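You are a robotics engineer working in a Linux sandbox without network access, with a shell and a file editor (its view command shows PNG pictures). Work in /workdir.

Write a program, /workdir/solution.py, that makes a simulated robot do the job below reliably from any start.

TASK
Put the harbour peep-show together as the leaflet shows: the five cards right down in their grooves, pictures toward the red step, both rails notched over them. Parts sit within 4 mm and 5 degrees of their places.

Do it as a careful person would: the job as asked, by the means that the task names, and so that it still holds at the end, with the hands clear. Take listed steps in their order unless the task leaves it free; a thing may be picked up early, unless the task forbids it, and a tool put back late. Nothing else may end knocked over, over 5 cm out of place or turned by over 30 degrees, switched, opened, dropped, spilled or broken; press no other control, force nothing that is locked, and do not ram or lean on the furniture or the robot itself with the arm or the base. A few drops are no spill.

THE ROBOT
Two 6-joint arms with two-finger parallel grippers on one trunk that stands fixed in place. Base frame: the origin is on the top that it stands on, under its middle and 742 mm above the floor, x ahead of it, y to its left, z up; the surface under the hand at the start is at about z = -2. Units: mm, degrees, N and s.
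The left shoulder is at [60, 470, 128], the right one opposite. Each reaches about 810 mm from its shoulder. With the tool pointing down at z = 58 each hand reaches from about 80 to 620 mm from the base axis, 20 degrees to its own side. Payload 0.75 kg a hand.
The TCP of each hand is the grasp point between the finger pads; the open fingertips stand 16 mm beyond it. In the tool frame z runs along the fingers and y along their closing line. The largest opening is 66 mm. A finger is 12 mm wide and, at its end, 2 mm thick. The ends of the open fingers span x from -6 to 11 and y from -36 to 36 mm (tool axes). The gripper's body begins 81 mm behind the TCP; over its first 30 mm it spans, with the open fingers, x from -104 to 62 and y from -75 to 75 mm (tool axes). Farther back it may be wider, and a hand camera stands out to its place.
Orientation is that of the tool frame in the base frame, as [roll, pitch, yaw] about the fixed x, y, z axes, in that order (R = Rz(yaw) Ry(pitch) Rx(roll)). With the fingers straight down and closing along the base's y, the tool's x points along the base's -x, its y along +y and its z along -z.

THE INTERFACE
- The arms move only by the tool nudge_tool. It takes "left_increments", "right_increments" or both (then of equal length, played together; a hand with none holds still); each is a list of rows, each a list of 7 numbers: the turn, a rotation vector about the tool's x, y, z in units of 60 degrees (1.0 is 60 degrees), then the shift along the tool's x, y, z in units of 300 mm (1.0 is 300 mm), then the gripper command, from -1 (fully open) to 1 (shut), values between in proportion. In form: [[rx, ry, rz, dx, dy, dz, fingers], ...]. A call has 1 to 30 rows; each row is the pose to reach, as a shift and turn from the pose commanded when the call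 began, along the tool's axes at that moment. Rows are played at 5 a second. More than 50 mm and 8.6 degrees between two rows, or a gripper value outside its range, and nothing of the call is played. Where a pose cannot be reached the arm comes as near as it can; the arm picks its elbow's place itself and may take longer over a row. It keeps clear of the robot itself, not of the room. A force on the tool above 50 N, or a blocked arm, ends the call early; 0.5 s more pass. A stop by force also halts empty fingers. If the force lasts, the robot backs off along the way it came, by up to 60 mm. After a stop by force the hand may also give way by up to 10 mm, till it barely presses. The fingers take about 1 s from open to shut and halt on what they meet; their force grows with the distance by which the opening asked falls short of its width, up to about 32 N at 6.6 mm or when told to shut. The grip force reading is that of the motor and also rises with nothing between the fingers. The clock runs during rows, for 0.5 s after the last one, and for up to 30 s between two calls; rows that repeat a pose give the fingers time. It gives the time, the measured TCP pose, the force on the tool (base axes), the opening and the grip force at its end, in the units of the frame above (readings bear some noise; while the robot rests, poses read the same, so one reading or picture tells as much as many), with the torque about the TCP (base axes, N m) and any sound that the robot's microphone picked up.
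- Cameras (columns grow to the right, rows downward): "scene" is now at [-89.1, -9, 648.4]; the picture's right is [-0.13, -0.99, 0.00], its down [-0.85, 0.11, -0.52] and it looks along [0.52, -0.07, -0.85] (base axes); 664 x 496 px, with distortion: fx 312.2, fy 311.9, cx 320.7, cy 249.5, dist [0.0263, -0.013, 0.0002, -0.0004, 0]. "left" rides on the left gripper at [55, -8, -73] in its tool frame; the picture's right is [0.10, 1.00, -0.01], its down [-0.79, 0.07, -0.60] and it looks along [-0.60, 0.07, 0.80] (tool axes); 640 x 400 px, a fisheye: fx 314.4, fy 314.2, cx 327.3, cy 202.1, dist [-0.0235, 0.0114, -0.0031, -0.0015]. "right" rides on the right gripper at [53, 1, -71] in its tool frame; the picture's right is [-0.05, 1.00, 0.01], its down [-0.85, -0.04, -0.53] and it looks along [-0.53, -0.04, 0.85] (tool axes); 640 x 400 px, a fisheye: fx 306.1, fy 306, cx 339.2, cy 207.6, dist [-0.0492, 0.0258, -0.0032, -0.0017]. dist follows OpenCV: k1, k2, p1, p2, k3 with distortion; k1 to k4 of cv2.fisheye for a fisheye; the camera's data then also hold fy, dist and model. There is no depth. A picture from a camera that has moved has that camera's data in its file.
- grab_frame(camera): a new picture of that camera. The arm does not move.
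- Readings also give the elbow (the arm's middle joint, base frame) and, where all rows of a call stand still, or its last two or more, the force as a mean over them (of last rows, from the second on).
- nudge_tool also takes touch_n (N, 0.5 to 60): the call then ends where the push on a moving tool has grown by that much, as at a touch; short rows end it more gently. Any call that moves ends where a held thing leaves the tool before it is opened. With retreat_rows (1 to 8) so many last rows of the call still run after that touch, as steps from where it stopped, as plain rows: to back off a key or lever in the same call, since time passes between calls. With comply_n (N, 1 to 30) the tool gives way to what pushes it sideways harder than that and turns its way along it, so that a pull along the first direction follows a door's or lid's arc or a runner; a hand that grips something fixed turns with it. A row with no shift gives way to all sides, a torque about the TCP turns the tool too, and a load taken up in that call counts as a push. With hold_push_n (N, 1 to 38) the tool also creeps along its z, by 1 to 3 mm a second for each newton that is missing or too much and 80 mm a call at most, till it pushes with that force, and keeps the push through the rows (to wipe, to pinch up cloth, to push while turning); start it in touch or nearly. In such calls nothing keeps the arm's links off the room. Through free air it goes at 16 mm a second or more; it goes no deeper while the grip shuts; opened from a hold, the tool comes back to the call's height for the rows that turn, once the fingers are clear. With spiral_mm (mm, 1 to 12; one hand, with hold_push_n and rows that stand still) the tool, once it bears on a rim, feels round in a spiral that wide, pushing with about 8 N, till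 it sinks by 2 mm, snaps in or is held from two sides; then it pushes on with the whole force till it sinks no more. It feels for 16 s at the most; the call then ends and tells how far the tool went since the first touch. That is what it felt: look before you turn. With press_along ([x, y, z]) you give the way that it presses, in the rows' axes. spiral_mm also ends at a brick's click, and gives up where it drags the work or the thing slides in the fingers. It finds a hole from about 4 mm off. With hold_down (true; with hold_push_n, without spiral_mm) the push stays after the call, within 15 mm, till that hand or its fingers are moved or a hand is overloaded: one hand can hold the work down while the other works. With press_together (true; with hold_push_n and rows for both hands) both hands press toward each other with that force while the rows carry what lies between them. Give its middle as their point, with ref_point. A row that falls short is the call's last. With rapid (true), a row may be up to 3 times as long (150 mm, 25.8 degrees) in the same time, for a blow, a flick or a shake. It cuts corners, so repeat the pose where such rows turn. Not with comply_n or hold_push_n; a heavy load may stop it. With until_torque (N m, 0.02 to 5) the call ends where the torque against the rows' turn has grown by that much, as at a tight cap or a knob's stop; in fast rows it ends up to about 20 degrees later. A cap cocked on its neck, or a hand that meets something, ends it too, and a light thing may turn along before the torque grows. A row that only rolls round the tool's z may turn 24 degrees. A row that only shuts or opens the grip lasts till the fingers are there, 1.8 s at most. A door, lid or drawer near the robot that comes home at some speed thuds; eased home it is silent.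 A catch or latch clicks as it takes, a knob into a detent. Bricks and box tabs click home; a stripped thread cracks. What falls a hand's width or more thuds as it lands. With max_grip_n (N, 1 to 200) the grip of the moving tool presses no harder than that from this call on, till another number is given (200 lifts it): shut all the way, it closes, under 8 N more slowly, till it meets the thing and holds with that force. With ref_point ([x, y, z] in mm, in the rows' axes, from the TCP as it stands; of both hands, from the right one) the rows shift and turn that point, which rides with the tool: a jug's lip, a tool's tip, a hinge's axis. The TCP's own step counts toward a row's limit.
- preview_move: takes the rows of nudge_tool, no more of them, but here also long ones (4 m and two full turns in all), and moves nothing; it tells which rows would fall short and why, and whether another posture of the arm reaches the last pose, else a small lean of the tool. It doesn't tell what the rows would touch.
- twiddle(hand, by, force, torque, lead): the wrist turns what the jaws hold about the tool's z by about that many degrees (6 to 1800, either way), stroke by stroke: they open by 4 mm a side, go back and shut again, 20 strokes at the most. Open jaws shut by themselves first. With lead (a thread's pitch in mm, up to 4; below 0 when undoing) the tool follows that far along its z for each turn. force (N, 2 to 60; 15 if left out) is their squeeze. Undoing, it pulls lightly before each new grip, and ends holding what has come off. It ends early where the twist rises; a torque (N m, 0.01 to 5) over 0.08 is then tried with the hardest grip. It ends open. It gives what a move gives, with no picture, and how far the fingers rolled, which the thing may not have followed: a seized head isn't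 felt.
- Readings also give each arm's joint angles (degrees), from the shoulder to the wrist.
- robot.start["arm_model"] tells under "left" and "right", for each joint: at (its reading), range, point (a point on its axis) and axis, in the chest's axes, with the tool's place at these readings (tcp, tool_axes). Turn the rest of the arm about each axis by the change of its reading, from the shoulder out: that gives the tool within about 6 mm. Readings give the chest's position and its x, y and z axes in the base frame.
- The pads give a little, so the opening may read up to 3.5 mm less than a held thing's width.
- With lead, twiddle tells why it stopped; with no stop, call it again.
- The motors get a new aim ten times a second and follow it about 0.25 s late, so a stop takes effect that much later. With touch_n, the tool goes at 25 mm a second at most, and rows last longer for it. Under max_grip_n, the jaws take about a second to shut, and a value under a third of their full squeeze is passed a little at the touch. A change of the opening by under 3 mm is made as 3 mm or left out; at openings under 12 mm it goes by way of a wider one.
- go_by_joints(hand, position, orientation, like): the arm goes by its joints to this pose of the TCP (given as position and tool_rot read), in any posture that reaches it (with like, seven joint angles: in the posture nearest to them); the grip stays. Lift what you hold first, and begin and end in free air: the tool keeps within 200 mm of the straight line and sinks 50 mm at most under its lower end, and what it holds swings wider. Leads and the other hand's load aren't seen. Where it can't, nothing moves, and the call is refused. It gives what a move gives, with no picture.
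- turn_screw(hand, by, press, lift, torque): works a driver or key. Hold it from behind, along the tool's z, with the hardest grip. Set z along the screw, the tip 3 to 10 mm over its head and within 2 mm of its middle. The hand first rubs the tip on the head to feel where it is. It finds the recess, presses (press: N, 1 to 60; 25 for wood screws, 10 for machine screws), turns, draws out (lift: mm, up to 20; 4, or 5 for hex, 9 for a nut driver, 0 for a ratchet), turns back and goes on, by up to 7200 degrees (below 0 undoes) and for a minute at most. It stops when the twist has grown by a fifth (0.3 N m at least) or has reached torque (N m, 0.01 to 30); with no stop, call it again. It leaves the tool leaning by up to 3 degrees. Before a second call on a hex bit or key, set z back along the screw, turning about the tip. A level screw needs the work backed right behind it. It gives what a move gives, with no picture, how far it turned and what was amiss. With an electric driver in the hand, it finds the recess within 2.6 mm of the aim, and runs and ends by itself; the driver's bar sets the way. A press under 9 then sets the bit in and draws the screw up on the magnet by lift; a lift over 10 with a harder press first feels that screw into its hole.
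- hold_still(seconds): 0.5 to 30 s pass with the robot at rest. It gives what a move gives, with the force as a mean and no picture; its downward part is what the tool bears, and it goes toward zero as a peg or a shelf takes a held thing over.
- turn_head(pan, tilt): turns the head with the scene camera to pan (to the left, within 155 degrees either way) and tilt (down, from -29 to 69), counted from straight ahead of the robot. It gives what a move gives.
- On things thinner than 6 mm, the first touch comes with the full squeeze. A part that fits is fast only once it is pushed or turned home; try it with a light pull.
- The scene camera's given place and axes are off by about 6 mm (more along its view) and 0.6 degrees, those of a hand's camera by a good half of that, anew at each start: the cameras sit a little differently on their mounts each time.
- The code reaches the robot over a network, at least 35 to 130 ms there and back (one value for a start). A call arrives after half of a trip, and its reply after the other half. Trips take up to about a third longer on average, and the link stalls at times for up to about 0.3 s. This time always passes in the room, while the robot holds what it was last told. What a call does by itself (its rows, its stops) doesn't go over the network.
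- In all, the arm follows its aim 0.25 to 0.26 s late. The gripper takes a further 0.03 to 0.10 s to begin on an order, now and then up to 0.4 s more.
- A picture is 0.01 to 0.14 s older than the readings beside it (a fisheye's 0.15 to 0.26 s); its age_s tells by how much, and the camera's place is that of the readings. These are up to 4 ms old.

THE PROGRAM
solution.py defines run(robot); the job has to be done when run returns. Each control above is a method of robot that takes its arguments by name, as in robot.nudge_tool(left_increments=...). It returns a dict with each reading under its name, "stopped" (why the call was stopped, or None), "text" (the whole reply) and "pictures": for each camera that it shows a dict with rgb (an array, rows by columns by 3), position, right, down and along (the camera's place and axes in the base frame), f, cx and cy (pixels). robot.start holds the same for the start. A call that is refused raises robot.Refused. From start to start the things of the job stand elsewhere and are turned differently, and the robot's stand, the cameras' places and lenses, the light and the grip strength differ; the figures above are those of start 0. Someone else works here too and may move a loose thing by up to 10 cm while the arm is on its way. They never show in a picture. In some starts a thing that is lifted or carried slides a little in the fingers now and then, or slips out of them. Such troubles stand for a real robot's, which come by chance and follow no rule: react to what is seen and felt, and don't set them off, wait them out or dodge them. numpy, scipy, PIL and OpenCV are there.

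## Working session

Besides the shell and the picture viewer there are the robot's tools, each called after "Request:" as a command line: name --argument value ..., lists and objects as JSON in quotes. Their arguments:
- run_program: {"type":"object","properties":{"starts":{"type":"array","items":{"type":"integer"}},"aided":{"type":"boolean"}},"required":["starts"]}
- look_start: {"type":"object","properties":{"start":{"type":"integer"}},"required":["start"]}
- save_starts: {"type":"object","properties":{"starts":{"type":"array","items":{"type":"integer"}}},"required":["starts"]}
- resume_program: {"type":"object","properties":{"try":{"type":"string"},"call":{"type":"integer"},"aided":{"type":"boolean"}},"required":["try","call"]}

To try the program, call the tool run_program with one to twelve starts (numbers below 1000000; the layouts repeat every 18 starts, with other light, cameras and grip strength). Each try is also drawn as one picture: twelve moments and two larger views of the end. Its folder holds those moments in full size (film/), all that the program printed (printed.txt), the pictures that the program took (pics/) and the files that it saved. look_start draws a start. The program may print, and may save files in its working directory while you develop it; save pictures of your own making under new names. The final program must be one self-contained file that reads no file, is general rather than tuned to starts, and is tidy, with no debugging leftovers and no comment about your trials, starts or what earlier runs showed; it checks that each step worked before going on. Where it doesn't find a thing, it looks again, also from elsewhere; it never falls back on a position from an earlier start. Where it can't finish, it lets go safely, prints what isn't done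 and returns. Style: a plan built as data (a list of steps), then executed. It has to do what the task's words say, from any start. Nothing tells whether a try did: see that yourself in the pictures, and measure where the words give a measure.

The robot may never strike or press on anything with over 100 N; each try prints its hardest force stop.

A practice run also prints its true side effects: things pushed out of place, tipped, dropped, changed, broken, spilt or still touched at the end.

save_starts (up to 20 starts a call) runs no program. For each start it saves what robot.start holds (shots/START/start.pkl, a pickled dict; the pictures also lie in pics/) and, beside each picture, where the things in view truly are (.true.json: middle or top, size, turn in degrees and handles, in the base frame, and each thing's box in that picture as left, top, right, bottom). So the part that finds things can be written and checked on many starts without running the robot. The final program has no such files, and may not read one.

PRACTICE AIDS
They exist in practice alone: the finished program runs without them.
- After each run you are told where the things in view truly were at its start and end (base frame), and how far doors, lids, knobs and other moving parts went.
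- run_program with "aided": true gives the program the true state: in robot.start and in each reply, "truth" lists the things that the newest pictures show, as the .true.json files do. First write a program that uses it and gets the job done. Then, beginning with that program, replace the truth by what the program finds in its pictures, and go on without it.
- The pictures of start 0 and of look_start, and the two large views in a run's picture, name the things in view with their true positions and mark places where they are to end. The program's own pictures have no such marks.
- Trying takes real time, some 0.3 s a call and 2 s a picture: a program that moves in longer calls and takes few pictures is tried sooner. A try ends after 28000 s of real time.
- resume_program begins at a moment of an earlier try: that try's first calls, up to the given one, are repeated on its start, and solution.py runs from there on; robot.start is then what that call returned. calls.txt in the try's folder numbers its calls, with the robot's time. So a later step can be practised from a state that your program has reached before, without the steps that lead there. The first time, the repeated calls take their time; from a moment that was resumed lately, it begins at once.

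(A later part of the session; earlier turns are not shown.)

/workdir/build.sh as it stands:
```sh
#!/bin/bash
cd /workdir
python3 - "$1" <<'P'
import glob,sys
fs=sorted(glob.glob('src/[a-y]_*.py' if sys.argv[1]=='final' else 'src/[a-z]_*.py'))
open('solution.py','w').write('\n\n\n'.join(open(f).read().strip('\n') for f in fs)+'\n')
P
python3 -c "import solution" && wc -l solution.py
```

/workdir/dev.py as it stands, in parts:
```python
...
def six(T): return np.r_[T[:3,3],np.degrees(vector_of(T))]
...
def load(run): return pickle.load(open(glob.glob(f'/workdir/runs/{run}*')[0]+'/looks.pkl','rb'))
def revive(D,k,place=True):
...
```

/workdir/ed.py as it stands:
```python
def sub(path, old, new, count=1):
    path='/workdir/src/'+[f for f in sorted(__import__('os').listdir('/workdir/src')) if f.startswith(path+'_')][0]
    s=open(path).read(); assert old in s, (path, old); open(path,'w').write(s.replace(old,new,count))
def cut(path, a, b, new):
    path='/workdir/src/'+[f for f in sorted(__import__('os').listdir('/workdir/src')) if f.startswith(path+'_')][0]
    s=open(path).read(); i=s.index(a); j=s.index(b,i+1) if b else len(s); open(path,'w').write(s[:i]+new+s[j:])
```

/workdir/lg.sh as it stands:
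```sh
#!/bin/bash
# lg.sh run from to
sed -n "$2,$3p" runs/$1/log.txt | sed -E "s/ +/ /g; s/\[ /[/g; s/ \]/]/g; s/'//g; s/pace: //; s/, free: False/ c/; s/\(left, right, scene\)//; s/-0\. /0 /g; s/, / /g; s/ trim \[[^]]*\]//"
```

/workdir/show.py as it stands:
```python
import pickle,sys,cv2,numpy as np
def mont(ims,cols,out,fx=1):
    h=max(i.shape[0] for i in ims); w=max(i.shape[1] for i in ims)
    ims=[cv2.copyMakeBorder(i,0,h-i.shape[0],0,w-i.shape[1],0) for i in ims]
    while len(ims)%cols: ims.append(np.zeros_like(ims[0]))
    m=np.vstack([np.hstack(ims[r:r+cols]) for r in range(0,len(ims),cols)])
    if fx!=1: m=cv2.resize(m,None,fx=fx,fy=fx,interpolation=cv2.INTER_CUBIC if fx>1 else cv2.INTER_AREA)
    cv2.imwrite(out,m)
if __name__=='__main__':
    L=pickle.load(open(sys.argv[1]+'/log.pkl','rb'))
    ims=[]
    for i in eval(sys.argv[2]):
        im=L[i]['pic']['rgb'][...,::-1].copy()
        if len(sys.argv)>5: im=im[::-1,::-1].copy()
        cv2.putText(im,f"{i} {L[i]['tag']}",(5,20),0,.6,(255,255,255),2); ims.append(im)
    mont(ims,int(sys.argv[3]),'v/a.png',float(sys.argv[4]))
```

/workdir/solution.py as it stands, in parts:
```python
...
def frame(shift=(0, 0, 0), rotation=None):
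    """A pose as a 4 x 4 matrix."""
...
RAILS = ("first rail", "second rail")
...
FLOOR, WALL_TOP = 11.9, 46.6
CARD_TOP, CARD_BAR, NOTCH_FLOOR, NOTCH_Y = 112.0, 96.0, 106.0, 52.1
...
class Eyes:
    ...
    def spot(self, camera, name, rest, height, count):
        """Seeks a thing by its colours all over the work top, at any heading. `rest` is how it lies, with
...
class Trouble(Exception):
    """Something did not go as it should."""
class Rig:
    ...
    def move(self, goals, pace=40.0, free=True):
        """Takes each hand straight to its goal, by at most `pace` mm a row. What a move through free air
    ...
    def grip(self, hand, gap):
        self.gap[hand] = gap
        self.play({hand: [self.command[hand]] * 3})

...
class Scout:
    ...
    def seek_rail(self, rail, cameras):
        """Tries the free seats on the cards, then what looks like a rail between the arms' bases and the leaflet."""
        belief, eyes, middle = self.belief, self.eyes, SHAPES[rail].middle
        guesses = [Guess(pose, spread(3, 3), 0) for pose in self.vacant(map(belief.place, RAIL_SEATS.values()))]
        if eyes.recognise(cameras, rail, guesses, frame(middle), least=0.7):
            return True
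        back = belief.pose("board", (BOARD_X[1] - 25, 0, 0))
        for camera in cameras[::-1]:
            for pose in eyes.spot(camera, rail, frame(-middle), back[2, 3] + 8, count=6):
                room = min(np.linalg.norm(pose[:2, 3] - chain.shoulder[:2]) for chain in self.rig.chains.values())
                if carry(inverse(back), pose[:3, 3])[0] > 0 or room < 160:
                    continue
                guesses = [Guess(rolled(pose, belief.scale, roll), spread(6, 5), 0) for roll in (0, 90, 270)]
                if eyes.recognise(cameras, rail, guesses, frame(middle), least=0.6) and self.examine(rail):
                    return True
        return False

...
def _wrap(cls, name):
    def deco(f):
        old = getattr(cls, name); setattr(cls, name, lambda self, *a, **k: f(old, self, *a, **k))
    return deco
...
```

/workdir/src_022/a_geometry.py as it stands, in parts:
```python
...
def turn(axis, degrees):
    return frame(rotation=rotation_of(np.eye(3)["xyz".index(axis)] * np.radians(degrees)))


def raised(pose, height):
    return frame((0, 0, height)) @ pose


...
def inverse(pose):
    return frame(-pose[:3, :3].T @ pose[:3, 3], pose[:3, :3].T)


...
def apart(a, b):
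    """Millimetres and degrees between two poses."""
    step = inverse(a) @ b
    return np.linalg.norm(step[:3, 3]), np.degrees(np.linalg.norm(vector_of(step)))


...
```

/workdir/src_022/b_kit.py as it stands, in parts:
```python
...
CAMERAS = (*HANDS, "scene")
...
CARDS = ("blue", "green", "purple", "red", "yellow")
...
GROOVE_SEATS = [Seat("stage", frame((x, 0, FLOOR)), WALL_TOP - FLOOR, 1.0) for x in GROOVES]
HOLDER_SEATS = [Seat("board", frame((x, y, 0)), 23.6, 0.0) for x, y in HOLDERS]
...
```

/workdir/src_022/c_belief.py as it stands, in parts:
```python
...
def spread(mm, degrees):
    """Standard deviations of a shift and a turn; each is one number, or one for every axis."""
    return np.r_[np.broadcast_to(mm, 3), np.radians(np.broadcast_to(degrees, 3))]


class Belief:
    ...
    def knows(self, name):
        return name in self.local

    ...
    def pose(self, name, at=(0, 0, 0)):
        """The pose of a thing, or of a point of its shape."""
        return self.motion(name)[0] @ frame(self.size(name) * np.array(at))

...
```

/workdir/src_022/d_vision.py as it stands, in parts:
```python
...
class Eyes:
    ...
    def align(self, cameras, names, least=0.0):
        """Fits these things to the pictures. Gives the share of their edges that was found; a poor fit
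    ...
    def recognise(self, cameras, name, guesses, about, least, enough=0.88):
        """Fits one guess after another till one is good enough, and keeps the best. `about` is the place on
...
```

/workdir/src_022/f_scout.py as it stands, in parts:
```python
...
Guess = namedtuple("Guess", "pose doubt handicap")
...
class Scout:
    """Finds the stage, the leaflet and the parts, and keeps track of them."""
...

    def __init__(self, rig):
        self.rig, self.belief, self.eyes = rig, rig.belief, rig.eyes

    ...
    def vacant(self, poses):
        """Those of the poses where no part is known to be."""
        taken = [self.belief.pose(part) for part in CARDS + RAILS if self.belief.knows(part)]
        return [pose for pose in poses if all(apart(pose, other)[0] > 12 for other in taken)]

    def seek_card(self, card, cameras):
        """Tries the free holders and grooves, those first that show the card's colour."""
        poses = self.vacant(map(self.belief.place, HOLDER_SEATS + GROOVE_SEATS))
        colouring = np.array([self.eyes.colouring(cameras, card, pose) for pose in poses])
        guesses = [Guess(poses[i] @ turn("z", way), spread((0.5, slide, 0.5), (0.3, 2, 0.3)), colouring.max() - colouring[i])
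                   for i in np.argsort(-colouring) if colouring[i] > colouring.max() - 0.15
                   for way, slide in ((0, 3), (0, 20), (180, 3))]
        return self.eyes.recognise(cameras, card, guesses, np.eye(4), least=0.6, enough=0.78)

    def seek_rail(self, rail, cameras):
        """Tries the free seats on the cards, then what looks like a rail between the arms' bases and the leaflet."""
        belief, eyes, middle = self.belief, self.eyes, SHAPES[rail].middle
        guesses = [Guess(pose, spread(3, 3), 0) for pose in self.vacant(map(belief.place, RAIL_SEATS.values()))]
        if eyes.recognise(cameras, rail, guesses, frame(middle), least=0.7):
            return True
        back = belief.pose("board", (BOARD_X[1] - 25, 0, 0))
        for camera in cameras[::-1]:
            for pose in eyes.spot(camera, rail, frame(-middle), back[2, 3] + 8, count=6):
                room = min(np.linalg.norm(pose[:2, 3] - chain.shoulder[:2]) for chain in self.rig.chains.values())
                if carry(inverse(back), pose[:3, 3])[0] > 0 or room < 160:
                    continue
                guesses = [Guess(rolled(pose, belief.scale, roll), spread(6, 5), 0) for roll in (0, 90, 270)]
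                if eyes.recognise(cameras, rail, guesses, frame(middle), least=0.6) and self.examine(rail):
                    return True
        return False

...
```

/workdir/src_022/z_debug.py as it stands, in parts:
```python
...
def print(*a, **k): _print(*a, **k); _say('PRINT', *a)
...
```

View /workdir/v/a.png

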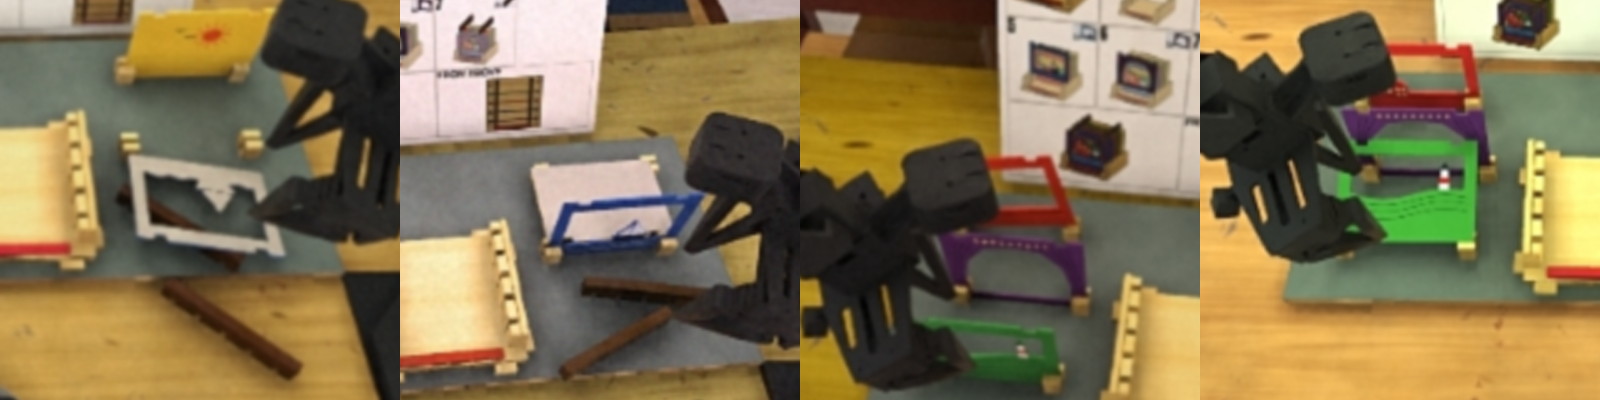

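```bash
cd /workdir && python - <<'EOF'
from ed import *
cut('f','    def seek_card(self','    def seek_rail(self','''    def seek_card(self, card, cameras):
        """Tries the free holders and grooves, those first that show the card's colour."""
        poses = self.vacant(map(self.belief.place, HOLDER_SEATS + GROOVE_SEATS))
        colouring = np.array([self.eyes.colouring(cameras, card, pose) for pose in poses])
        paler = colouring.max() - colouring
        guesses = [Guess(poses[i] @ stance.pose, stance.doubt, stance.handicap + paler[i])
                   for stance in self.STANCES for i in np.argsort(paler) if paler[i] < 0.15]
        return self.eyes.recognise(cameras, card, guesses, np.eye(4), least=0.6, enough=0.78)

''')
sub('f','''    def __init__(self, rig):
        self.rig, self.belief, self.eyes''','''    # How a card can stand in a holder: as it should, off to one side, back to front, askew, or on the rim.
    STANCES = (*(Guess(turn("z", way), spread((0.5, slide, 0.5), (0.3, 2, 0.3)), 0)
                 for way, slide in ((0, 3), (0, 20), (180, 3))),
               *(Guess(raised(turn("x", tilt), height), spread((2, 12, 3), (2.5, 4, 2.5)), 0.04)
                 for tilt, height in ((0, 0), (-9, 11), (9, 11), (0, 22))))

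    def __init__(self, rig):
        self.rig, self.belief, self.eyes''')
EOF
cat > t21.py <<'EOF'
from dev import *
import os
class R: pass
def scout(D,k):
    E=revive(D,k); r=R(); r.belief,r.eyes,r.chains=E.belief,E,E.belief.chains; return Scout(r)
def ld(n): return pickle.load(open(f'runs/{n}/looks.pkl','rb'))
jobs=[('022_start9',21),('019_start6',None)]+[(f'023_start{s}',None) for s in (1,2,5,8,13,15)]
for n,k in jobs:
    D=ld(n); k=len(D['looks'])-1 if k is None else k; S=scout(D,k); out=[]
    for c in CARDS:
        if S.belief.knows(c): continue
        t=time.time(); ok=S.seek_card(c,list(CAMERAS)); t=time.time()-t
        if ok:
            seat=min(map(S.belief.place,HOLDER_SEATS),key=lambda p:apart(p,S.belief.pose(c))[0]); d=six(inverse(seat)@S.belief.pose(c))
            out.append(f'{c[:3]} {S.eyes.align(CAMERAS,[c]):.2f} {d.round(0) if abs(d[2:]).max()>3 or abs(d[1])>10 else ""} {t:.0f}s')
        else: out.append(f'{c[:3]} NONE {t:.0f}s')
    print(n,' | '.join(out))
EOF
python t21.py; grep -l seek_card t*.py
```

```text
022_start9 gre 0.84 [ -1. -11.  12.  10.   2.   1.] 1s
019_start6 blu 0.96 [  1. -15.  21.  -1.  -3.  -3.] 3s
023_start1 blu NONE 16s | gre 0.84  0s | pur 0.87  0s | red 0.95  0s | yel 0.93  0s
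023_start2 blu 0.90  0s | gre 0.91  0s | pur 0.85  0s | red 0.92  0s | yel 0.90  0s
023_start5 blu 0.95  0s | gre 0.86  0s | pur 0.89  0s | red 0.98  0s | yel NONE 10s
023_start8 blu 0.97  0s | gre 0.87  0s | pur 0.87  0s | red 0.97 [ -2.  -0.  12. -10.  -1.  -1.] 1s | yel 0.81  0s
023_start13 blu 0.94  0s | gre 0.91  0s | pur 0.82  0s | red 0.93  0s | yel 0.64  1s
023_start15 blu 0.95  0s | gre NONE 2s | pur 0.72 [-1.  3. -0.  0.  4. -0.] 2s | red 0.91  0s | yel 0.90  0s
t10.py
t21.py
```

```bash
cd /workdir && python - <<'EOF'
from ed import *
sub('f','''        """Tries the free seats on the cards, then what looks like a rail between the arms' bases and the leaflet."""''',
'''        """Tries the free seats, then what looks like a rail between the arms' bases and the leaflet, down on
        the board or up on the cards."""''')
sub('f','''        for camera in cameras[::-1]:
            for pose in eyes.spot(camera, rail, frame(-middle), back[2, 3] + 8, count=6):''',
'''        for level, camera in product((0, FLOOR + CARD_TOP), cameras[::-1]):
            for pose in eyes.spot(camera, rail, frame(-middle), back[2, 3] + belief.scale * level + 8, count=6):''')
EOF
cat > fault.py <<'EOF'

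# ================================================================ fault injection (development only)
_F = dict(done=set())
def _drop(s, hand, gap):
    s.rig.grip(hand, gap); s.rig.grip(hand, 0); print('(dropped)')
    raise Trouble('emulated slip')
def _once(k):
    if k in _F['done']: return False
    _F['done'].add(k); return True
@_wrap(Job, 'lift')
def _(old, s, hand):
    part = s.belief.load(hand)
    if part in ('red', 'purple') and _once(part):
        s.rig.move({hand: raised(s.belief.pose(hand), 30)}, pace=20, free=False)
        P = s.belief.pose(part); rng = np.random.default_rng(int(abs(P[:3, 3]).sum() * 100))
        s.rig.move({hand: P @ frame((0, 62, 0)) @ turn('z', rng.choice([-1.2, 1.2])) @ frame((0, -62, 0)) @ inverse(s.belief.local[part])}, pace=10)
        _drop(s, hand, 8)
    old(s, hand)
@_wrap(Job, 'bring')
def _(old, s, part, seat, *a, **k):
    hand = s.belief.parent[part]
    if part in RAILS and _once('rail'):
        s.rig.move({hand: frame((0, 45, -10)) @ s.belief.pose(hand) @ turn('z', 20)})
        _drop(s, hand, 25)
    return old(s, part, seat, *a, **k)
EOF
./build.sh && cat fault.py >> solution.py && python -c "import solution"
```

```text
1572 solution.py
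```

Request:
run_program --starts '[1,2,8,15,17]'

```text
start 1: the program ran to its end; ended at 451 s after 428 calls; force stops 0; side effects: none; picture: runs/024_start1/film.png
truly, at the start (base frame, mm): yellow sky card middle [409.0, -236.0, 63.0], turned -89.0 degrees; green hills card middle [208.0, 174.0, 55.0], turned -89.0 degrees; red houses card middle [399.0, 187.0, 57.0], turned -89.0 degrees; blue boat card middle [303.0, -229.0, 59.0], turned -89.0 degrees; purple curtain card middle [303.0, 159.0, 63.0], turned -89.0 degrees; notched rail middle [206.0, -202.0, 22.0], turned 144.0 degrees; notched rail middle [108.0, -237.0, 9.0], turned -38.0 degrees; peep-show board middle [308.0, -32.0, 14.0], turned -89.0 degrees; grooved stage middle [250.0, -34.0, 32.0], turned -89.0 degrees; peep-show leaflet middle [576.0, -51.0, 129.0], turned -89.0 degrees
truly, at the end (base frame, mm): yellow sky card middle [310.0, -33.0, 75.0], turned -89.0 degrees; green hills card middle [283.0, -31.0, 66.0], turned -89.0 degrees; red houses card middle [256.0, -32.0, 69.0], turned -89.0 degrees; blue boat card middle [229.0, -34.0, 71.0], turned -89.0 degrees; purple curtain card middle [202.0, -35.0, 75.0], turned -89.0 degrees; notched rail middle [257.0, -83.0, 126.0], turned -89.0 degrees; notched rail middle [255.0, 16.0, 126.0], turned 91.0 degrees; grooved stage middle [250.0, -34.0, 32.0], turned -89.0 degrees; peep-show board middle [308.0, -32.0, 14.0], turned -89.0 degrees; peep-show leaflet middle [576.0, -51.0, 129.0], turned -89.0 degrees
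(dropped)
Could not put card 3 into its groove: emulated slip.
[red 4](dropped)
Could not put card 5 into its groove: emulated slip.
(dropped)
Could not notch the right rail over the cards: emulated slip.
[fir 14]The peep-show is together.
cpu 97 looks 88

start 2: the program ran to its end; ended at 485 s after 422 calls; force stops 0; side effects: none; picture: runs/024_start2/film.png
truly, at the start (base frame, mm): yellow sky card middle [399.0, -297.0, 66.0], turned -95.0 degrees; green hills card middle [242.0, 135.0, 57.0], turned -95.0 degrees; red houses card middle [435.0, 128.0, 60.0], turned -95.0 degrees; blue boat card middle [294.0, -278.0, 62.0], turned -95.0 degrees; purple curtain card middle [335.0, 110.0, 66.0], turned -95.0 degrees; notched rail middle [210.0, -298.0, 24.0], turned 13.0 degrees; notched rail middle [90.0, -206.0, 11.0], turned -59.0 degrees; grooved stage middle [261.0, -77.0, 34.0], turned -95.0 degrees; peep-show board middle [320.0, -82.0, 16.0], turned -95.0 degrees; peep-show leaflet middle [589.0, -105.0, 131.0], turned -95.0 degrees; round brush middle [782.0, -233.0, 239.0], turned 20.0 degrees; round brush middle [824.0, -261.0, 246.0], turned 20.0 degrees; round brush middle [809.0, -192.0, 232.0], turned 20.0 degrees; grey stoneware pot middle [816.0, -225.0, 191.0], turned 20.0 degrees; round brush middle [848.0, -218.0, 225.0], turned 20.0 degrees
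truly, at the end (base frame, mm): yellow sky card middle [321.0, -81.0, 77.0], turned -95.0 degrees; green hills card middle [294.0, -76.0, 68.0], turned -95.0 degrees; red houses card middle [267.0, -75.0, 71.0], turned -95.0 degrees; blue boat card middle [240.0, -75.0, 73.0], turned -95.0 degrees; purple curtain card middle [213.0, -73.0, 77.0], turned -95.0 degrees; notched rail middle [263.0, -126.0, 129.0], turned -94.0 degrees; notched rail middle [271.0, -27.0, 129.0], turned 86.0 degrees; grooved stage middle [261.0, -76.0, 34.0], turned -95.0 degrees; peep-show board middle [320.0, -82.0, 16.0], turned -95.0 degrees
(dropped)
Could not put card 3 into its groove: emulated slip.
(dropped)
Could not put card 5 into its groove: emulated slip.
(dropped)
Could not notch the right rail over the cards: emulated slip.
[sec 9]The peep-show is together.
cpu 102 looks 88

start 8: the program ran to its end; ended at 515 s after 457 calls; force stops 0; side effects: none; picture: runs/024_start8/film.png
truly, at the start (base frame, mm): yellow sky card middle [391.0, -283.0, 60.0], turned -96.0 degrees; green hills card middle [248.0, 139.0, 52.0], turned -96.0 degrees; red houses card middle [435.0, 128.0, 54.0], turned -96.0 degrees; blue boat card middle [291.0, -263.0, 57.0], turned -96.0 degrees; purple curtain card middle [338.0, 113.0, 60.0], turned -96.0 degrees; notched rail middle [235.0, -259.0, 20.0], turned 176.0 degrees; notched rail middle [130.0, -275.0, 17.0], turned -116.0 degrees; grooved stage middle [263.0, -67.0, 30.0], turned -96.0 degrees; peep-show board middle [320.0, -73.0, 12.0], turned -96.0 degrees; peep-show leaflet middle [589.0, -69.0, 127.0], turned -97.0 degrees
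truly, at the end (base frame, mm): yellow sky card middle [321.0, -72.0, 71.0], turned -96.0 degrees; green hills card middle [295.0, -67.0, 63.0], turned -96.0 degrees; red houses card middle [269.0, -65.0, 66.0], turned -96.0 degrees; blue boat card middle [243.0, -64.0, 68.0], turned -96.0 degrees; purple curtain card middle [217.0, -62.0, 71.0], turned -96.0 degrees; notched rail middle [264.0, -115.0, 121.0], turned -96.0 degrees; notched rail middle [274.0, -19.0, 121.0], turned -95.0 degrees; grooved stage middle [263.0, -67.0, 30.0], turned -96.0 degrees; peep-show board middle [320.0, -73.0, 12.0], turned -96.0 degrees; peep-show leaflet middle [589.0, -69.0, 127.0], turned -97.0 degrees
(dropped)
Could not put card 3 into its groove: emulated slip.
[red 18][red 3](unseen) red 33
Could not put card 3 into its groove: the red is not where it was.
(unseen) red 35
Could not put card 3 into its groove: the red is not where it was.
[red 4](dropped)
Could not put card 5 into its groove: emulated slip.
(dropped)
Could not notch the right rail over the cards: emulated slip.
[fir 13]The peep-show is together.
cpu 103 looks 95

start 15: the program ran to its end; ended at 486 s after 432 calls; force stops 0; side effects: none; picture: runs/024_start15/film.png
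truly, at the start (base frame, mm): yellow sky card middle [427.0, -243.0, 61.0], turned -91.0 degrees; green hills card middle [250.0, 164.0, 53.0], turned -91.0 degrees; red houses card middle [437.0, 168.0, 56.0], turned -91.0 degrees; blue boat card middle [324.0, -231.0, 58.0], turned -91.0 degrees; purple curtain card middle [342.0, 145.0, 61.0], turned -91.0 degrees; notched rail middle [279.0, -231.0, 22.0], turned 170.0 degrees; notched rail middle [142.0, -234.0, 2.0], turned -11.0 degrees; grooved stage middle [281.0, -40.0, 31.0], turned -91.0 degrees; peep-show board middle [338.0, -41.0, 14.0], turned -91.0 degrees; peep-show leaflet middle [612.0, -60.0, 129.0], turned -93.0 degrees
truly, at the end (base frame, mm): yellow sky card middle [340.0, -40.0, 73.0], turned -91.0 degrees; green hills card middle [314.0, -37.0, 64.0], turned -91.0 degrees; red houses card middle [288.0, -37.0, 67.0], turned -91.0 degrees; blue boat card middle [261.0, -38.0, 69.0], turned -91.0 degrees; purple curtain card middle [235.0, -37.0, 73.0], turned -91.0 degrees; notched rail middle [287.0, -86.0, 122.0], turned 89.0 degrees; notched rail middle [288.0, 10.0, 122.0], turned -91.0 degrees; grooved stage middle [282.0, -39.0, 31.0], turned -91.0 degrees; peep-show board middle [338.0, -41.0, 14.0], turned -91.0 degrees
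[yel 5][yel 5](dropped)
Could not put card 3 into its groove: emulated slip.
[red 3][red 5](dropped)
Could not put card 5 into its groove: emulated slip.
[pur 19](dropped)
Could not notch the right rail over the cards: emulated slip.
[sec 14][fir 67]The peep-show is together.
cpu 96 looks 89

start 17: the program ran to its end; ended at 473 s after 400 calls; force stops 0; side effects: none; picture: runs/024_start17/film.png
truly, at the start (base frame, mm): yellow sky card middle [443.0, -230.0, 65.0], turned -85.0 degrees; green hills card middle [206.0, 177.0, 56.0], turned -85.0 degrees; red houses card middle [401.0, 205.0, 59.0], turned -85.0 degrees; blue boat card middle [334.0, -230.0, 62.0], turned -85.0 degrees; purple curtain card middle [304.0, 169.0, 65.0], turned -85.0 degrees; notched rail middle [282.0, -250.0, 23.0], turned 2.0 degrees; notched rail middle [170.0, -242.0, 20.0], turned -115.0 degrees; grooved stage middle [265.0, -33.0, 33.0], turned -85.0 degrees; peep-show board middle [325.0, -28.0, 15.0], turned -85.0 degrees; peep-show leaflet middle [593.0, -2.0, 129.0], turned -85.0 degrees; sap green pigment jar middle [776.0, 126.0, 185.0], turned 154.0 degrees
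truly, at the end (base frame, mm): yellow sky card middle [325.0, -28.0, 77.0], turned -84.0 degrees; green hills card middle [297.0, -28.0, 68.0], turned -84.0 degrees; red houses card middle [270.0, -32.0, 71.0], turned -84.0 degrees; blue boat card middle [243.0, -36.0, 73.0], turned -84.0 degrees; purple curtain card middle [215.0, -39.0, 77.0], turned -84.0 degrees; notched rail middle [275.0, -84.0, 130.0], turned -85.0 degrees; notched rail middle [265.0, 18.0, 130.0], turned -84.0 degrees; grooved stage middle [265.0, -34.0, 33.0], turned -84.0 degrees; peep-show board middle [325.0, -28.0, 15.0], turned -85.0 degrees
[yel 5](dropped)
Could not put card 3 into its groove: emulated slip.
[red 10][blu 8](dropped)
Could not put card 5 into its groove: emulated slip.
[pur 7](dropped)
Could not notch the right rail over the cards: emulated slip.
[fir 11][sec 4]The peep-show is together.
cpu 97 looks 82
```

```bash
cd /workdir && n=$(grep -n "card 3 into its groove: emul" runs/024_start8/log.txt | head -1 | cut -d: -f1); ./lg.sh 024_start8 $((n+7)) $((n+62)) | grep -v " mv .* r \[" | sed -E 's/ err .*//' | cut -c1-110; echo ======; n=$(grep -n "SHIFT.*first rail" runs/024_start15/log.txt | head -1 | cut -d: -f1); ./lg.sh 024_start15 $((n-8)) $((n+8)) | sed -E 's/ err .*//' | cut -c1-130
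```

```text
 mv t160 l [272. -70. 263.]
 LOOK 31  | r:r 0.99 0.0 | l:s 0.89 1.0 | r:s 0.87 0.2 | s:s 0.84 0.1
 al red 0.22 [0.2 4.2 -7. 0.1 -0.6 0.6]
 al red 0.92 [0.5 0.1 -17.6 -9.8 -0.4 0.1]
SHIFT 31 red left [0.1 9.6 -18.4 -9.8 -0.4 0.1]
 miss red [[9.0 -11.8 138.2] [10.7 -18.1 98.0]]
 mv t164 l [270. -89. 188.]
 LOOK 32  | r:r 0.98 0.0 | l:s 0.82 0.9 | r:s 0.86 0.1 | s:s 0.82 0.1
 al red 0.62 [1.7 1. -0.2 0.3 -0.9 -0.2]
 al red 0.68 [6.1 1.6 0.2 0.7 -3.3 -0.2]
 al red 0.70 [6.3 1.8 0.3 0.8 -3.5 -0.2]
SHIFT 32 red left [2.9 0.9 0.1 0.7 -3.3 -0.2]
 miss red [[1.5 8.5 31.8] [1.2 8.5 31.9]]
 mv t169 l [271. -89. 175.]
 LOOK 33  | r:r 0.98 0.0 | l:s 0.94 0.5 | r:s 0.85 0.2 | s:s 0.83 0.2
 al red 0.31 [-0.4 -2.7 -1.3 -1.8 0.1 0.3]
 al red 0.29 [-3. -4. -2.1 -2.7 1.2 1.]
 al red 0.31 [-2.3 -3.4 -1.7 -2.4 1. 0.7]
PRINT (unseen) red 33
PRINT Could not put card 3 into its groove: the red is not where it was.
 mv t172 l [264. -80. 184.]
 mv t175 l [254. -67. 292.]
 mv t178 l [205. 131. 304.]
 LOOK 34  | r:r 1.00 0.0 | l:s 0.77 1.7 | r:s 0.88 0.2 | s:s 0.84 0.2
INSERT red
 mv t182 l [271. -89. 296.]
 LOOK 35  | r:r 0.99 0.0 | l:s 0.83 2.0 | r:s 0.88 0.2 | s:s 0.85 0.0
 al red 0.31 [0. -13.6 -0.9 -6. -0.1 0.6]
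 al red 0.43 [6.9 -4.1 2.2 0.3 -4. 4.]
 al red 0.55 [12.1 -2.2 4.3 1.5 -6.9 3.9]
PRINT (unseen) red 35
PRINT Could not put card 3 into its groove: the red is not where it was.
 mv t186 l [271. -91. 324.]
 mv t189 l [206. 132. 304.]
 LOOK 36  | r:r 0.98 0.0 | l:s 0.85 1.6 | r:s 0.88 0.3 | s:s 0.84 0.1
INSERT red
 mv t193 l [271. -89. 296.]
 LOOK 37  | r:r 1.00 0.0 | l:s 0.86 1.7 | r:s 0.88 0.3 | s:s 0.85 0.0
 al red 0.75 [-2.6 1.4 2.4 2.6 1.4 -0.1]
 al red 0.92 [-6.3 -0.6 3.6 2.6 3.5 -0.]
SHIFT 37 red left [-3. -3.2 3.4 2.6 3.5 -0.]
 miss red [[14.3 -45.7 183.4] [19.8 -56.4 131.7]]
 mv t197 l [272. -83. 186.]
 LOOK 38  | r:r 1.00 0.0 | l:s 0.93 1.8 | r:s 0.88 0.1 | s:s 0.82 0.1
 al red 0.96 [-0.1 0.1 0.2 0.1 0.1 0.1]
 miss red [[2.1 -0.3 48.9] [2.3 -0.3 49.1]]
 mv t201 l [271. -83. 173.]
 LOOK 39  | r:r 1.00 0.0 | l:s 0.91 1.5 | r:s 0.88 0.0 | s:s 0.83 0.1
 al red 0.93 [0.1 0.6 0.3 0. 0 -0.]
 miss red [[-0.8 0.3 35.1] [-0.3 0.3 36.3]]
 mv t204 l [271. -83. 168.]
======
 mv t404 r [130. -288. 75.]
 LOOK 75 (right scene) | r:r 1.00 0.0 | r:s 0.81 2.3 | s:s 0.89 0.2
 al first rail 0.96 [0.5 0.4 0.1 0.1 0.6 -0.3]
 mv t406 r [131. -281. 45.]
 LOOK 76 (right scene) | r:r 1.00 0.0 | r:s 0.81 0.7 | s:s 0.88 0.1
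 al first rail 0.40 [-2. 4. 2.3 0.9 0 0.2]
 al first rail 0.48 [0.3 -14.5 2. 1.5 -3.2 0.1]
 al first rail 0.90 [0.2 -66.8 0.4 1.3 0. -0.4]
SHIFT 76 first rail board [0.2 -67.1 0.4 1.3 0. -0.4]
 mv t409 r [143. -215. 45.]
 LOOK 77 (right scene) | r:r 1.00 0.0 | r:s 0.78 0.8 | s:s 0.88 0.2
 al first rail 0.87 [-0.1 -0.2 0.1 -0.1 -0.1 0.3]
 al first rail 0.87 [-0.2 -0.2 0.1 -0.1 -0.2 0.3]
 al first rail 0.87 [-0.1 -0.2 0.1 -0.1 -0.1 0.3]
 mv t412 r [144. -207. 16.]
 grip right 0 -> 24.1 33.5 [0.2 -0.4 0.3 0 0 0.]
 mv t416 r [147. -208. 55.]
```

```bash
cd /workdir && n=$(grep -n "card 3 into its groove: emul" runs/024_start8/log.txt | head -1 | cut -d: -f1); sed -n "$((n-5)),$((n+22))p" runs/024_start8/log.txt | grep -v " mv [^ ]* r \[" | sed -E 's/ +/ /g' | cut -c1-170
```

```text
 mv t145 l [438. 123. 139.] err [-1.4 0.5 -1.2] [ 0.4 0.2 -0.3] F [-0.5, 1.3, -3.2] o 2.1 trim [ 0.1 -0.3 -0.1 -0.4 0. 0.3] {'pace': 20, 'free': False}
 mv t146 l [435. 124. 138.] err [ 0.1 -0.9 2.1] [-0.2 -0.2 0.4] F [2.9, -2.1, -0.2] o 2.1 trim [ 0.1 -0.2 -0.1 -0.4 0.2 0. ] {'pace': 10}
 grip left 8 -> 8.3 0.0 [ 0.4 -2.2 0.1 0.6 0.1 0.2]
 grip left 0 -> 2.6 33.1 [-0. -0. -0.1 -0. -0. 0. ]
PRINT (dropped)
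PRINT Could not put card 3 into its groove: emulated slip.
 mv t151 l [433. 124. 180.] err [-1.8 1. -1.7] [ 0.4 0.5 -0.5] F [-1.2, 0.4, -2.8] o 2.6 trim [ 0.1 -0.2 -0.1 -0.4 0.2 0. ] {'pace': 20, 'free': False}
 mv t152 l [431. 125. 254.] err [-0.3 0.8 -1.8] [ 0.5 0.4 -0.4] F [-8.1, 6.2, -5.1] o 2.6 trim [ 0.1 -0.5 0.2 -0.3 -0.3 0.2] 
 mv t156 l [205. 131. 275.] err [-1.6 4.1 5.2] [-0.9 -1.1 0.1] F [3.3, -4.3, 3.5] o 2.6 trim [-0.2 0.6 -0.4 0.3 0.1 -0.1] 
 LOOK 30 ('left', 'right', 'scene') | r:r 1.00 0.0 | l:s 0.83 1.1 | r:s 0.87 0.4 | s:s 0.83 0.1
INSERT red
 mv t160 l [272. -70. 263.] err [ 0.8 -0.6 -8.5] [1.1 0.2 0.1] F [-2.8, 3.8, -1.8] o 2.6 trim [-0.2 0. -0.3 0.4 -0.1 -0.2] 
 LOOK 31 ('left', 'right', 'scene') | r:r 0.99 0.0 | l:s 0.89 1.0 | r:s 0.87 0.2 | s:s 0.84 0.1
 al red 0.22 [ 0.2 4.2 -7. 0.1 -0.6 0.6]
 al red 0.92 [ 0.5 0.1 -17.6 -9.8 -0.4 0.1]
SHIFT 31 red left [ 0.1 9.6 -18.4 -9.8 -0.4 0.1]
 miss red [[9.0, -11.8, 138.2], [10.7, -18.1, 98.0]]
 mv t164 l [270. -89. 188.] err [ -3.6 7.6 -20.1] [-0.7 -0.2 0.2] F [3.7, -8.0, 4.3] o 2.6 trim [-0.2 2.4 -2.7 0.5 2.3 0.2] {'pace': 25, 'free': np.True_}
 LOOK 32 ('left', 'right', 'scene') | r:r 0.98 0.0 | l:s 0.82 0.9 | r:s 0.86 0.1 | s:s 0.82 0.1
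 al red 0.62 [ 1.7 1. -0.2 0.3 -0.9 -0.2]
 al red 0.68 [ 6.1 1.6 0.2 0.7 -3.3 -0.2]
 al red 0.70 [ 6.3 1.8 0.3 0.8 -3.5 -0.2]
SHIFT 32 red left [ 2.9 0.9 0.1 0.7 -3.3 -0.2]
 miss red [[1.5, 8.5, 31.8], [1.2, 8.5, 31.9]]
 mv t169 l [271. -89. 175.] err [ -7.8 9.4 -31.3] [ 1.3 1.1 -0.1] F [2.7, -11.9, 4.8] o 2.6 trim [-0.4 4.8 -5.1 0.3 4.7 0.9] {'pace': 8.0, 'free': np.True_}
 LOOK 33 ('left', 'right', 'scene') | r:r 0.98 0.0 | l:s 0.94 0.5 | r:s 0.85 0.2 | s:s 0.83 0.2
```

```bash
cd /workdir && ls && cat build.sh && wc -l src/* && cat src/h_job.py
```

```text
base.py
boards.pkl
build.sh
dev.py
e1.py
e2.py
e3.py
e4.py
ed.py
ev.py
exp1.py
exp2.py
exp3.py
f1.py
f2.py
f3.py
f4.py
f5.py
f6.py
f7.py
f8.py
f9.py
fault.py
g1.py
geo.py
good_debug_018.py
good_debug_022.py
good_final_022.py
k1.py
k2.py
k3.py
k4.py
kin.py
lf.py
lg.sh
mdl.py
mont.py
params.pkl
params3.pkl
pics
poses.pkl
poses2.pkl
poses3.pkl
r1.py
runs
shots
show.py
solution.py
src
src_022
src_v1
start0
t1.py
t10.py
t11.py
t12.py
t13.py
t14.py
t15.py
t16.py
t17.pkl
t17.py
t18.py
t19.pkl
t19.py
t2.py
t20.py
t21.py
t3.py
t4.py
t5.py
t6.py
t7.py
t8.py
t9.py
v
v2.py
vw.py
#!/bin/bash
cd /workdir
python3 - "$1" <<'P'
import glob,sys
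fs=sorted(glob.glob('src/[a-y]_*.py' if sys.argv[1]=='final' else 'src/[a-z]_*.py'))
open('solution.py','w').write('\n\n\n'.join(open(f).read().strip('\n') for f in fs)+'\n')
P
python3 -c "import solution" && wc -l solution.py
  215 src/a_geometry.py
  109 src/b_kit.py
  184 src/c_belief.py
  281 src/d_vision.py
  135 src/e_rig.py
  154 src/f_scout.py
  101 src/g_grips.py
  248 src/h_job.py
   41 src/i_plan.py
   88 src/z_debug.py
 1556 total
# ---------------------------------------------------------------- handling the parts

class Job:
    """The steps of the plan. Each starts from what is known now, so that it can be tried again."""

    def __init__(self, robot):
        self.rig = Rig(robot)
        self.belief, self.scout = self.rig.belief, Scout(self.rig)
        self.order = None

    def goal(self, part, seat):
        pose = self.belief.pose(part)
        return min(self.belief.goals(part, seat), key=lambda goal: apart(goal, pose)[1])

    def miss(self, part, seat):
        """How far the two ends of the part's lower edge are from their places."""
        ends = np.array([(0, -66, 0), (0, 66, 0)])
        return carry(inverse(self.goal(part, seat)) @ self.belief.pose(part), ends) - ends

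    def seated(self, part, seat):
        at_rest = self.belief.knows(part) and self.belief.parent[part] not in HANDS
        return at_rest and (abs(self.miss(part, seat)) < (4, 4, 3)).all()

    def lose(self, part, why):
        if self.belief.parent[part] not in HANDS:
            self.belief.forget(part)
        raise Trouble(why)

    def sees(self, part, cameras=CAMERAS):
        self.rig.look(*cameras)
        return self.scout.track(part, cameras)

    def watch(self, part, cameras=CAMERAS):
        if not self.sees(part, cameras):
            self.lose(part, f"the {part} is not where it was")

    def take(self, part, hand, grip):
        """Closes in on a part under the cameras' eyes, and shuts the fingers on it."""
        rig, belief = self.rig, self.belief
        for distance in (60, 30):
            for _ in range(3):
                goal = belief.pose(part) @ grip.pose
                rig.move({hand: goal @ frame((0, 0, -distance))})
                self.watch(part, (hand, "scene") if belief.parent[part] not in HANDS else CAMERAS)
                if max(apart(goal, belief.pose(part) @ grip.pose)) < 6:
                    break
        rig.move({hand: belief.pose(part) @ grip.pose}, pace=15, free=False)
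        rig.grip(hand, 0)
        if not grip.width - 4 < rig.opening[hand] < grip.width + 3:
            rig.grip(hand, grip.gap)
            self.lose(part, f"the fingers missed the {part}")
        self.clamp(part, hand)

    def clamp(self, part, hand):
        """Notes that the part now sits flat and midway between the pads."""
        belief = self.belief
        local = inverse(belief.pose(hand)) @ belief.pose(part)
        axis = abs(local[1, :3]).argmax()
        local = frame(rotation=rotation_of(np.cross(local[:3, axis] * np.sign(local[1, axis]), (0, 1, 0)))) @ local
        local[1, 3] -= carry(local, belief.scale * SHAPES[part].middle)[1]
        belief.put(part, hand, local, spread(0, 0))
        belief.loosen(part, spread((1, 0.7, 1), (0.7, 1, 0.7)), belief.pose(hand))

    def pick(self, part, seat):
        rig, belief = self.rig, self.belief
        hand, grip, pose = Planner(rig, part, seat).pick()
        rig.gap.update({hand: grip.gap, OTHER[hand]: 66})
        rig.move({hand: rig.aloft(hand, pose @ grip.pose @ frame((0, 0, -60)), 30),
                  OTHER[hand]: rig.lookout(OTHER[hand], seat.pose[1, 3])})
        self.take(part, hand, grip)
        self.lift(hand)
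        self.watch(part, (hand, "scene"))

    def lift(self, hand):
        """Draws the hand straight up, and on till it is above everything."""
        rig, belief = self.rig, self.belief
        if rig.aloft(hand, belief.pose(hand))[2, 3] > belief.pose(hand)[2, 3] + 5:
            rig.move({hand: raised(belief.pose(hand), 40)}, pace=20, free=False)
        if rig.aloft(hand, belief.pose(hand))[2, 3] > belief.pose(hand)[2, 3] + 5:
            rig.move({hand: rig.aloft(hand, belief.pose(hand))})

    def pass_on(self, part, seat):
        """Gives the part to the other hand, which takes it by other faces."""
        rig, belief = self.rig, self.belief
        giver, hold, back = belief.parent[part], inverse(belief.local[part]), frame((0, 0, -80))
        taker, grip, meeting = Planner(rig, part, seat).handover()
        rig.gap[taker] = grip.gap
        rig.move({taker: frame((0, 40 * SIDE[taker], 0)) @ meeting @ grip.pose @ back,
                  giver: frame((0, 40 * SIDE[giver], 0)) @ meeting @ hold @ back})
        rig.move({giver: meeting @ hold})
        self.watch(part)
        self.take(part, taker, grip)
        rig.grip(giver, rig.opening[giver] + 20)
        rig.move({giver: belief.pose(giver) @ back}, pace=25, free=False)
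        rig.move({giver: frame((0, 80 * SIDE[giver], 0)) @ belief.pose(giver)})

    def bring(self, part, seat, height, aside=(0, 0), pace=8.0):
        """Takes the held part to this height over its seat; gives how far from that it seems to have got.
        A card keeps to its own arm's half of the groove's play."""
        hand = self.belief.parent[part]
        offset = np.add((*aside, height), (0, 0.5 * SIDE[hand] * (part in CARDS), 0))
        goal = self.goal(part, seat) @ frame(offset) @ inverse(self.belief.local[part])
        self.rig.move({hand: goal}, pace=pace, free=height > self.belief.scale * seat.depth + 2)
        return self.miss(part, seat) - offset

    def enter(self, part, seat):
        """Feels the held part into the mouth of its seat, and backs off whenever it strays, stays behind or bows."""
        rim = self.belief.scale * seat.depth
        for _ in range(6):
            self.bring(part, seat, rim + 7)
            self.watch(part)
            for height in (3, -0.5, -3.5, -6, -8):
                error = self.bring(part, seat, rim + height)
                if height < -5:
                    if not self.sees(part):
                        break
                    if self.miss(part, seat)[:, 2].max() < rim - 4.3:
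                        return
                if abs(error[:, :2]).max() > 1.8 - 0.2 * min(height, 0) or error[:, 2].mean() > 3.5:
                    break
        raise Trouble(f"the {part} catches on the rim of its seat")

    def lower(self, part, seat):
        """Eases the held part right down by short steps, with a nudge to one side if it sticks."""
        for aside in ((0, 0), (0, 0), (1.5, 0), (-1.5, 0), (0, 1.5), (0, -1.5)):
            start, lag = max(self.miss(part, seat)[:, 2].mean(), 0), 0.0
            for height in np.linspace(start, -seat.press, int((start + seat.press) / 6) + 2)[1:]:
                lag = self.bring(part, seat, height - min(lag, 0), aside)[:, 2].mean()
                if lag > 5:
                    break
            self.watch(part)
            if self.miss(part, seat)[:, 2].max() < 3:
                return
        raise Trouble(f"the {part} does not go right down")

    def insert(self, part, seat):
        """Carries the held part over its seat, lines it up and eases it home."""
        rig, belief = self.rig, self.belief
        hand = belief.parent[part]
        rig.gap[OTHER[hand]] = 66
        end = Planner(rig, part, seat).seating(hand, inverse(belief.local[part]))[1]
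        rig.move({hand: rig.aloft(hand, end), OTHER[hand]: rig.lookout(OTHER[hand], np.clip(seat.pose[1, 3], -55, 55))})
        self.watch(part)
        self.bring(part, seat, belief.scale * seat.depth + 20, pace=25)
        self.watch(part)
        self.enter(part, seat)
        self.lower(part, seat)

    def release(self, part, seat):
        rig, belief = self.rig, self.belief
        hand = belief.parent[part]
        belief.hang(part, seat.owner)
        rig.grip(hand, release_gap(part))
        rig.move({hand: raised(belief.pose(hand), 50)}, pace=20, free=False)
        self.watch(part)
        rig.stand_back()

    def fit(self, part, seat):
        """Gets a part into its seat from wherever it is."""
        belief = self.belief
        if not belief.knows(part):
            self.scout.locate(part)
        if self.seated(part, seat):
            return
        if belief.parent[part] not in HANDS:
            self.pick(part, seat)
        for _ in range(3 * (part in RAILS)):
            if Planner(self.rig, part, seat).seating(belief.parent[part], inverse(belief.local[part]))[0] < HANDOVER:
                break
            self.pass_on(part, seat)
        self.insert(part, seat)
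        self.release(part, seat)
        if not self.seated(part, seat):
            raise Trouble(f"the {part} did not stay in its seat")

    # ------------------------------------------------------------ the steps

    def find_stage(self):
        self.scout.find_stage()

    def find_cards(self):
        self.rig.look(*CAMERAS)
        for card in CARDS:
            self.scout.locate(card, fresh=False)

    def read_leaflet(self):
        self.order = self.scout.read_leaflet()

    def fit_card(self, number):
        self.fit(self.order[number], GROOVE_SEATS[number])

    def check_cards(self):
        self.scout.review(CARDS)
        for number in range(len(CARDS)):
            self.fit_card(number)

    def find_rails(self):
        for rail in RAILS:
            if not self.belief.knows(rail):
                self.scout.locate(rail)

    def fit_rail(self, side):
        """Uses the rail that is already there or in hand, or else the one that is easier to bring."""
        belief, seat = self.belief, RAIL_SEATS[side]
        self.find_rails()
        free = [rail for rail in RAILS if not self.seated(rail, RAIL_SEATS[OTHER[side]])]
        self.fit(max(free, key=lambda rail: belief.pose(rail)[2, 3] + 20 * belief.pose(rail)[2, 2]), seat)

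    def check_rails(self):
        self.scout.review(RAILS)
        for side in RAIL_SEATS:
            self.fit_rail(side)

    # ------------------------------------------------------------ after a mishap

    def recover(self):
        """Takes the hands clear, and makes sure of what they hold and of where the stage is."""
        rig, belief = self.rig, self.belief
        for hand in HANDS:
            if not belief.load(hand) and rig.gap[hand] == 0:
                rig.grip(hand, rig.opening[hand] + 14)
            self.lift(hand)
        if not belief.knows("stage"):
            return
        rig.stand_back()
        if len(rig.look(*CAMERAS)) < 2:
            self.find_stage()
        for hand in HANDS:
            part = belief.load(hand)
            if part and rig.opening[hand] < 1.2 and (part in RAILS or not self.scout.track(part, CAMERAS)):
                belief.forget(part)

    def put_away(self):
        """Leaves nothing in the hands: a card goes into a holder, a rail onto the board."""
        rig, belief = self.rig, self.belief
        for hand, side in SIDE.items():
            part = belief.load(hand)
            if part in CARDS:
                seats = [seat for seat in HOLDER_SEATS if self.scout.vacant([belief.place(seat)])]
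                self.fit(part, max(seats, key=lambda seat: side * seat.pose[1, 3]))
            elif part in RAILS:
                pose = belief.pose("board", (106, 210 * side, 0)) @ turn("z", -90 * side) @ DOWN
                lowest = carry(pose @ belief.local[part], belief.scale * SHAPES[part].corners)[:, 2].min()
                rig.move({hand: rig.aloft(hand, pose)})
                rig.move({hand: raised(pose, pose[2, 3] - lowest + 1)}, pace=15, free=False)
                belief.forget(part)
                rig.grip(hand, rig.opening[hand] + 14)
                self.lift(hand)
```

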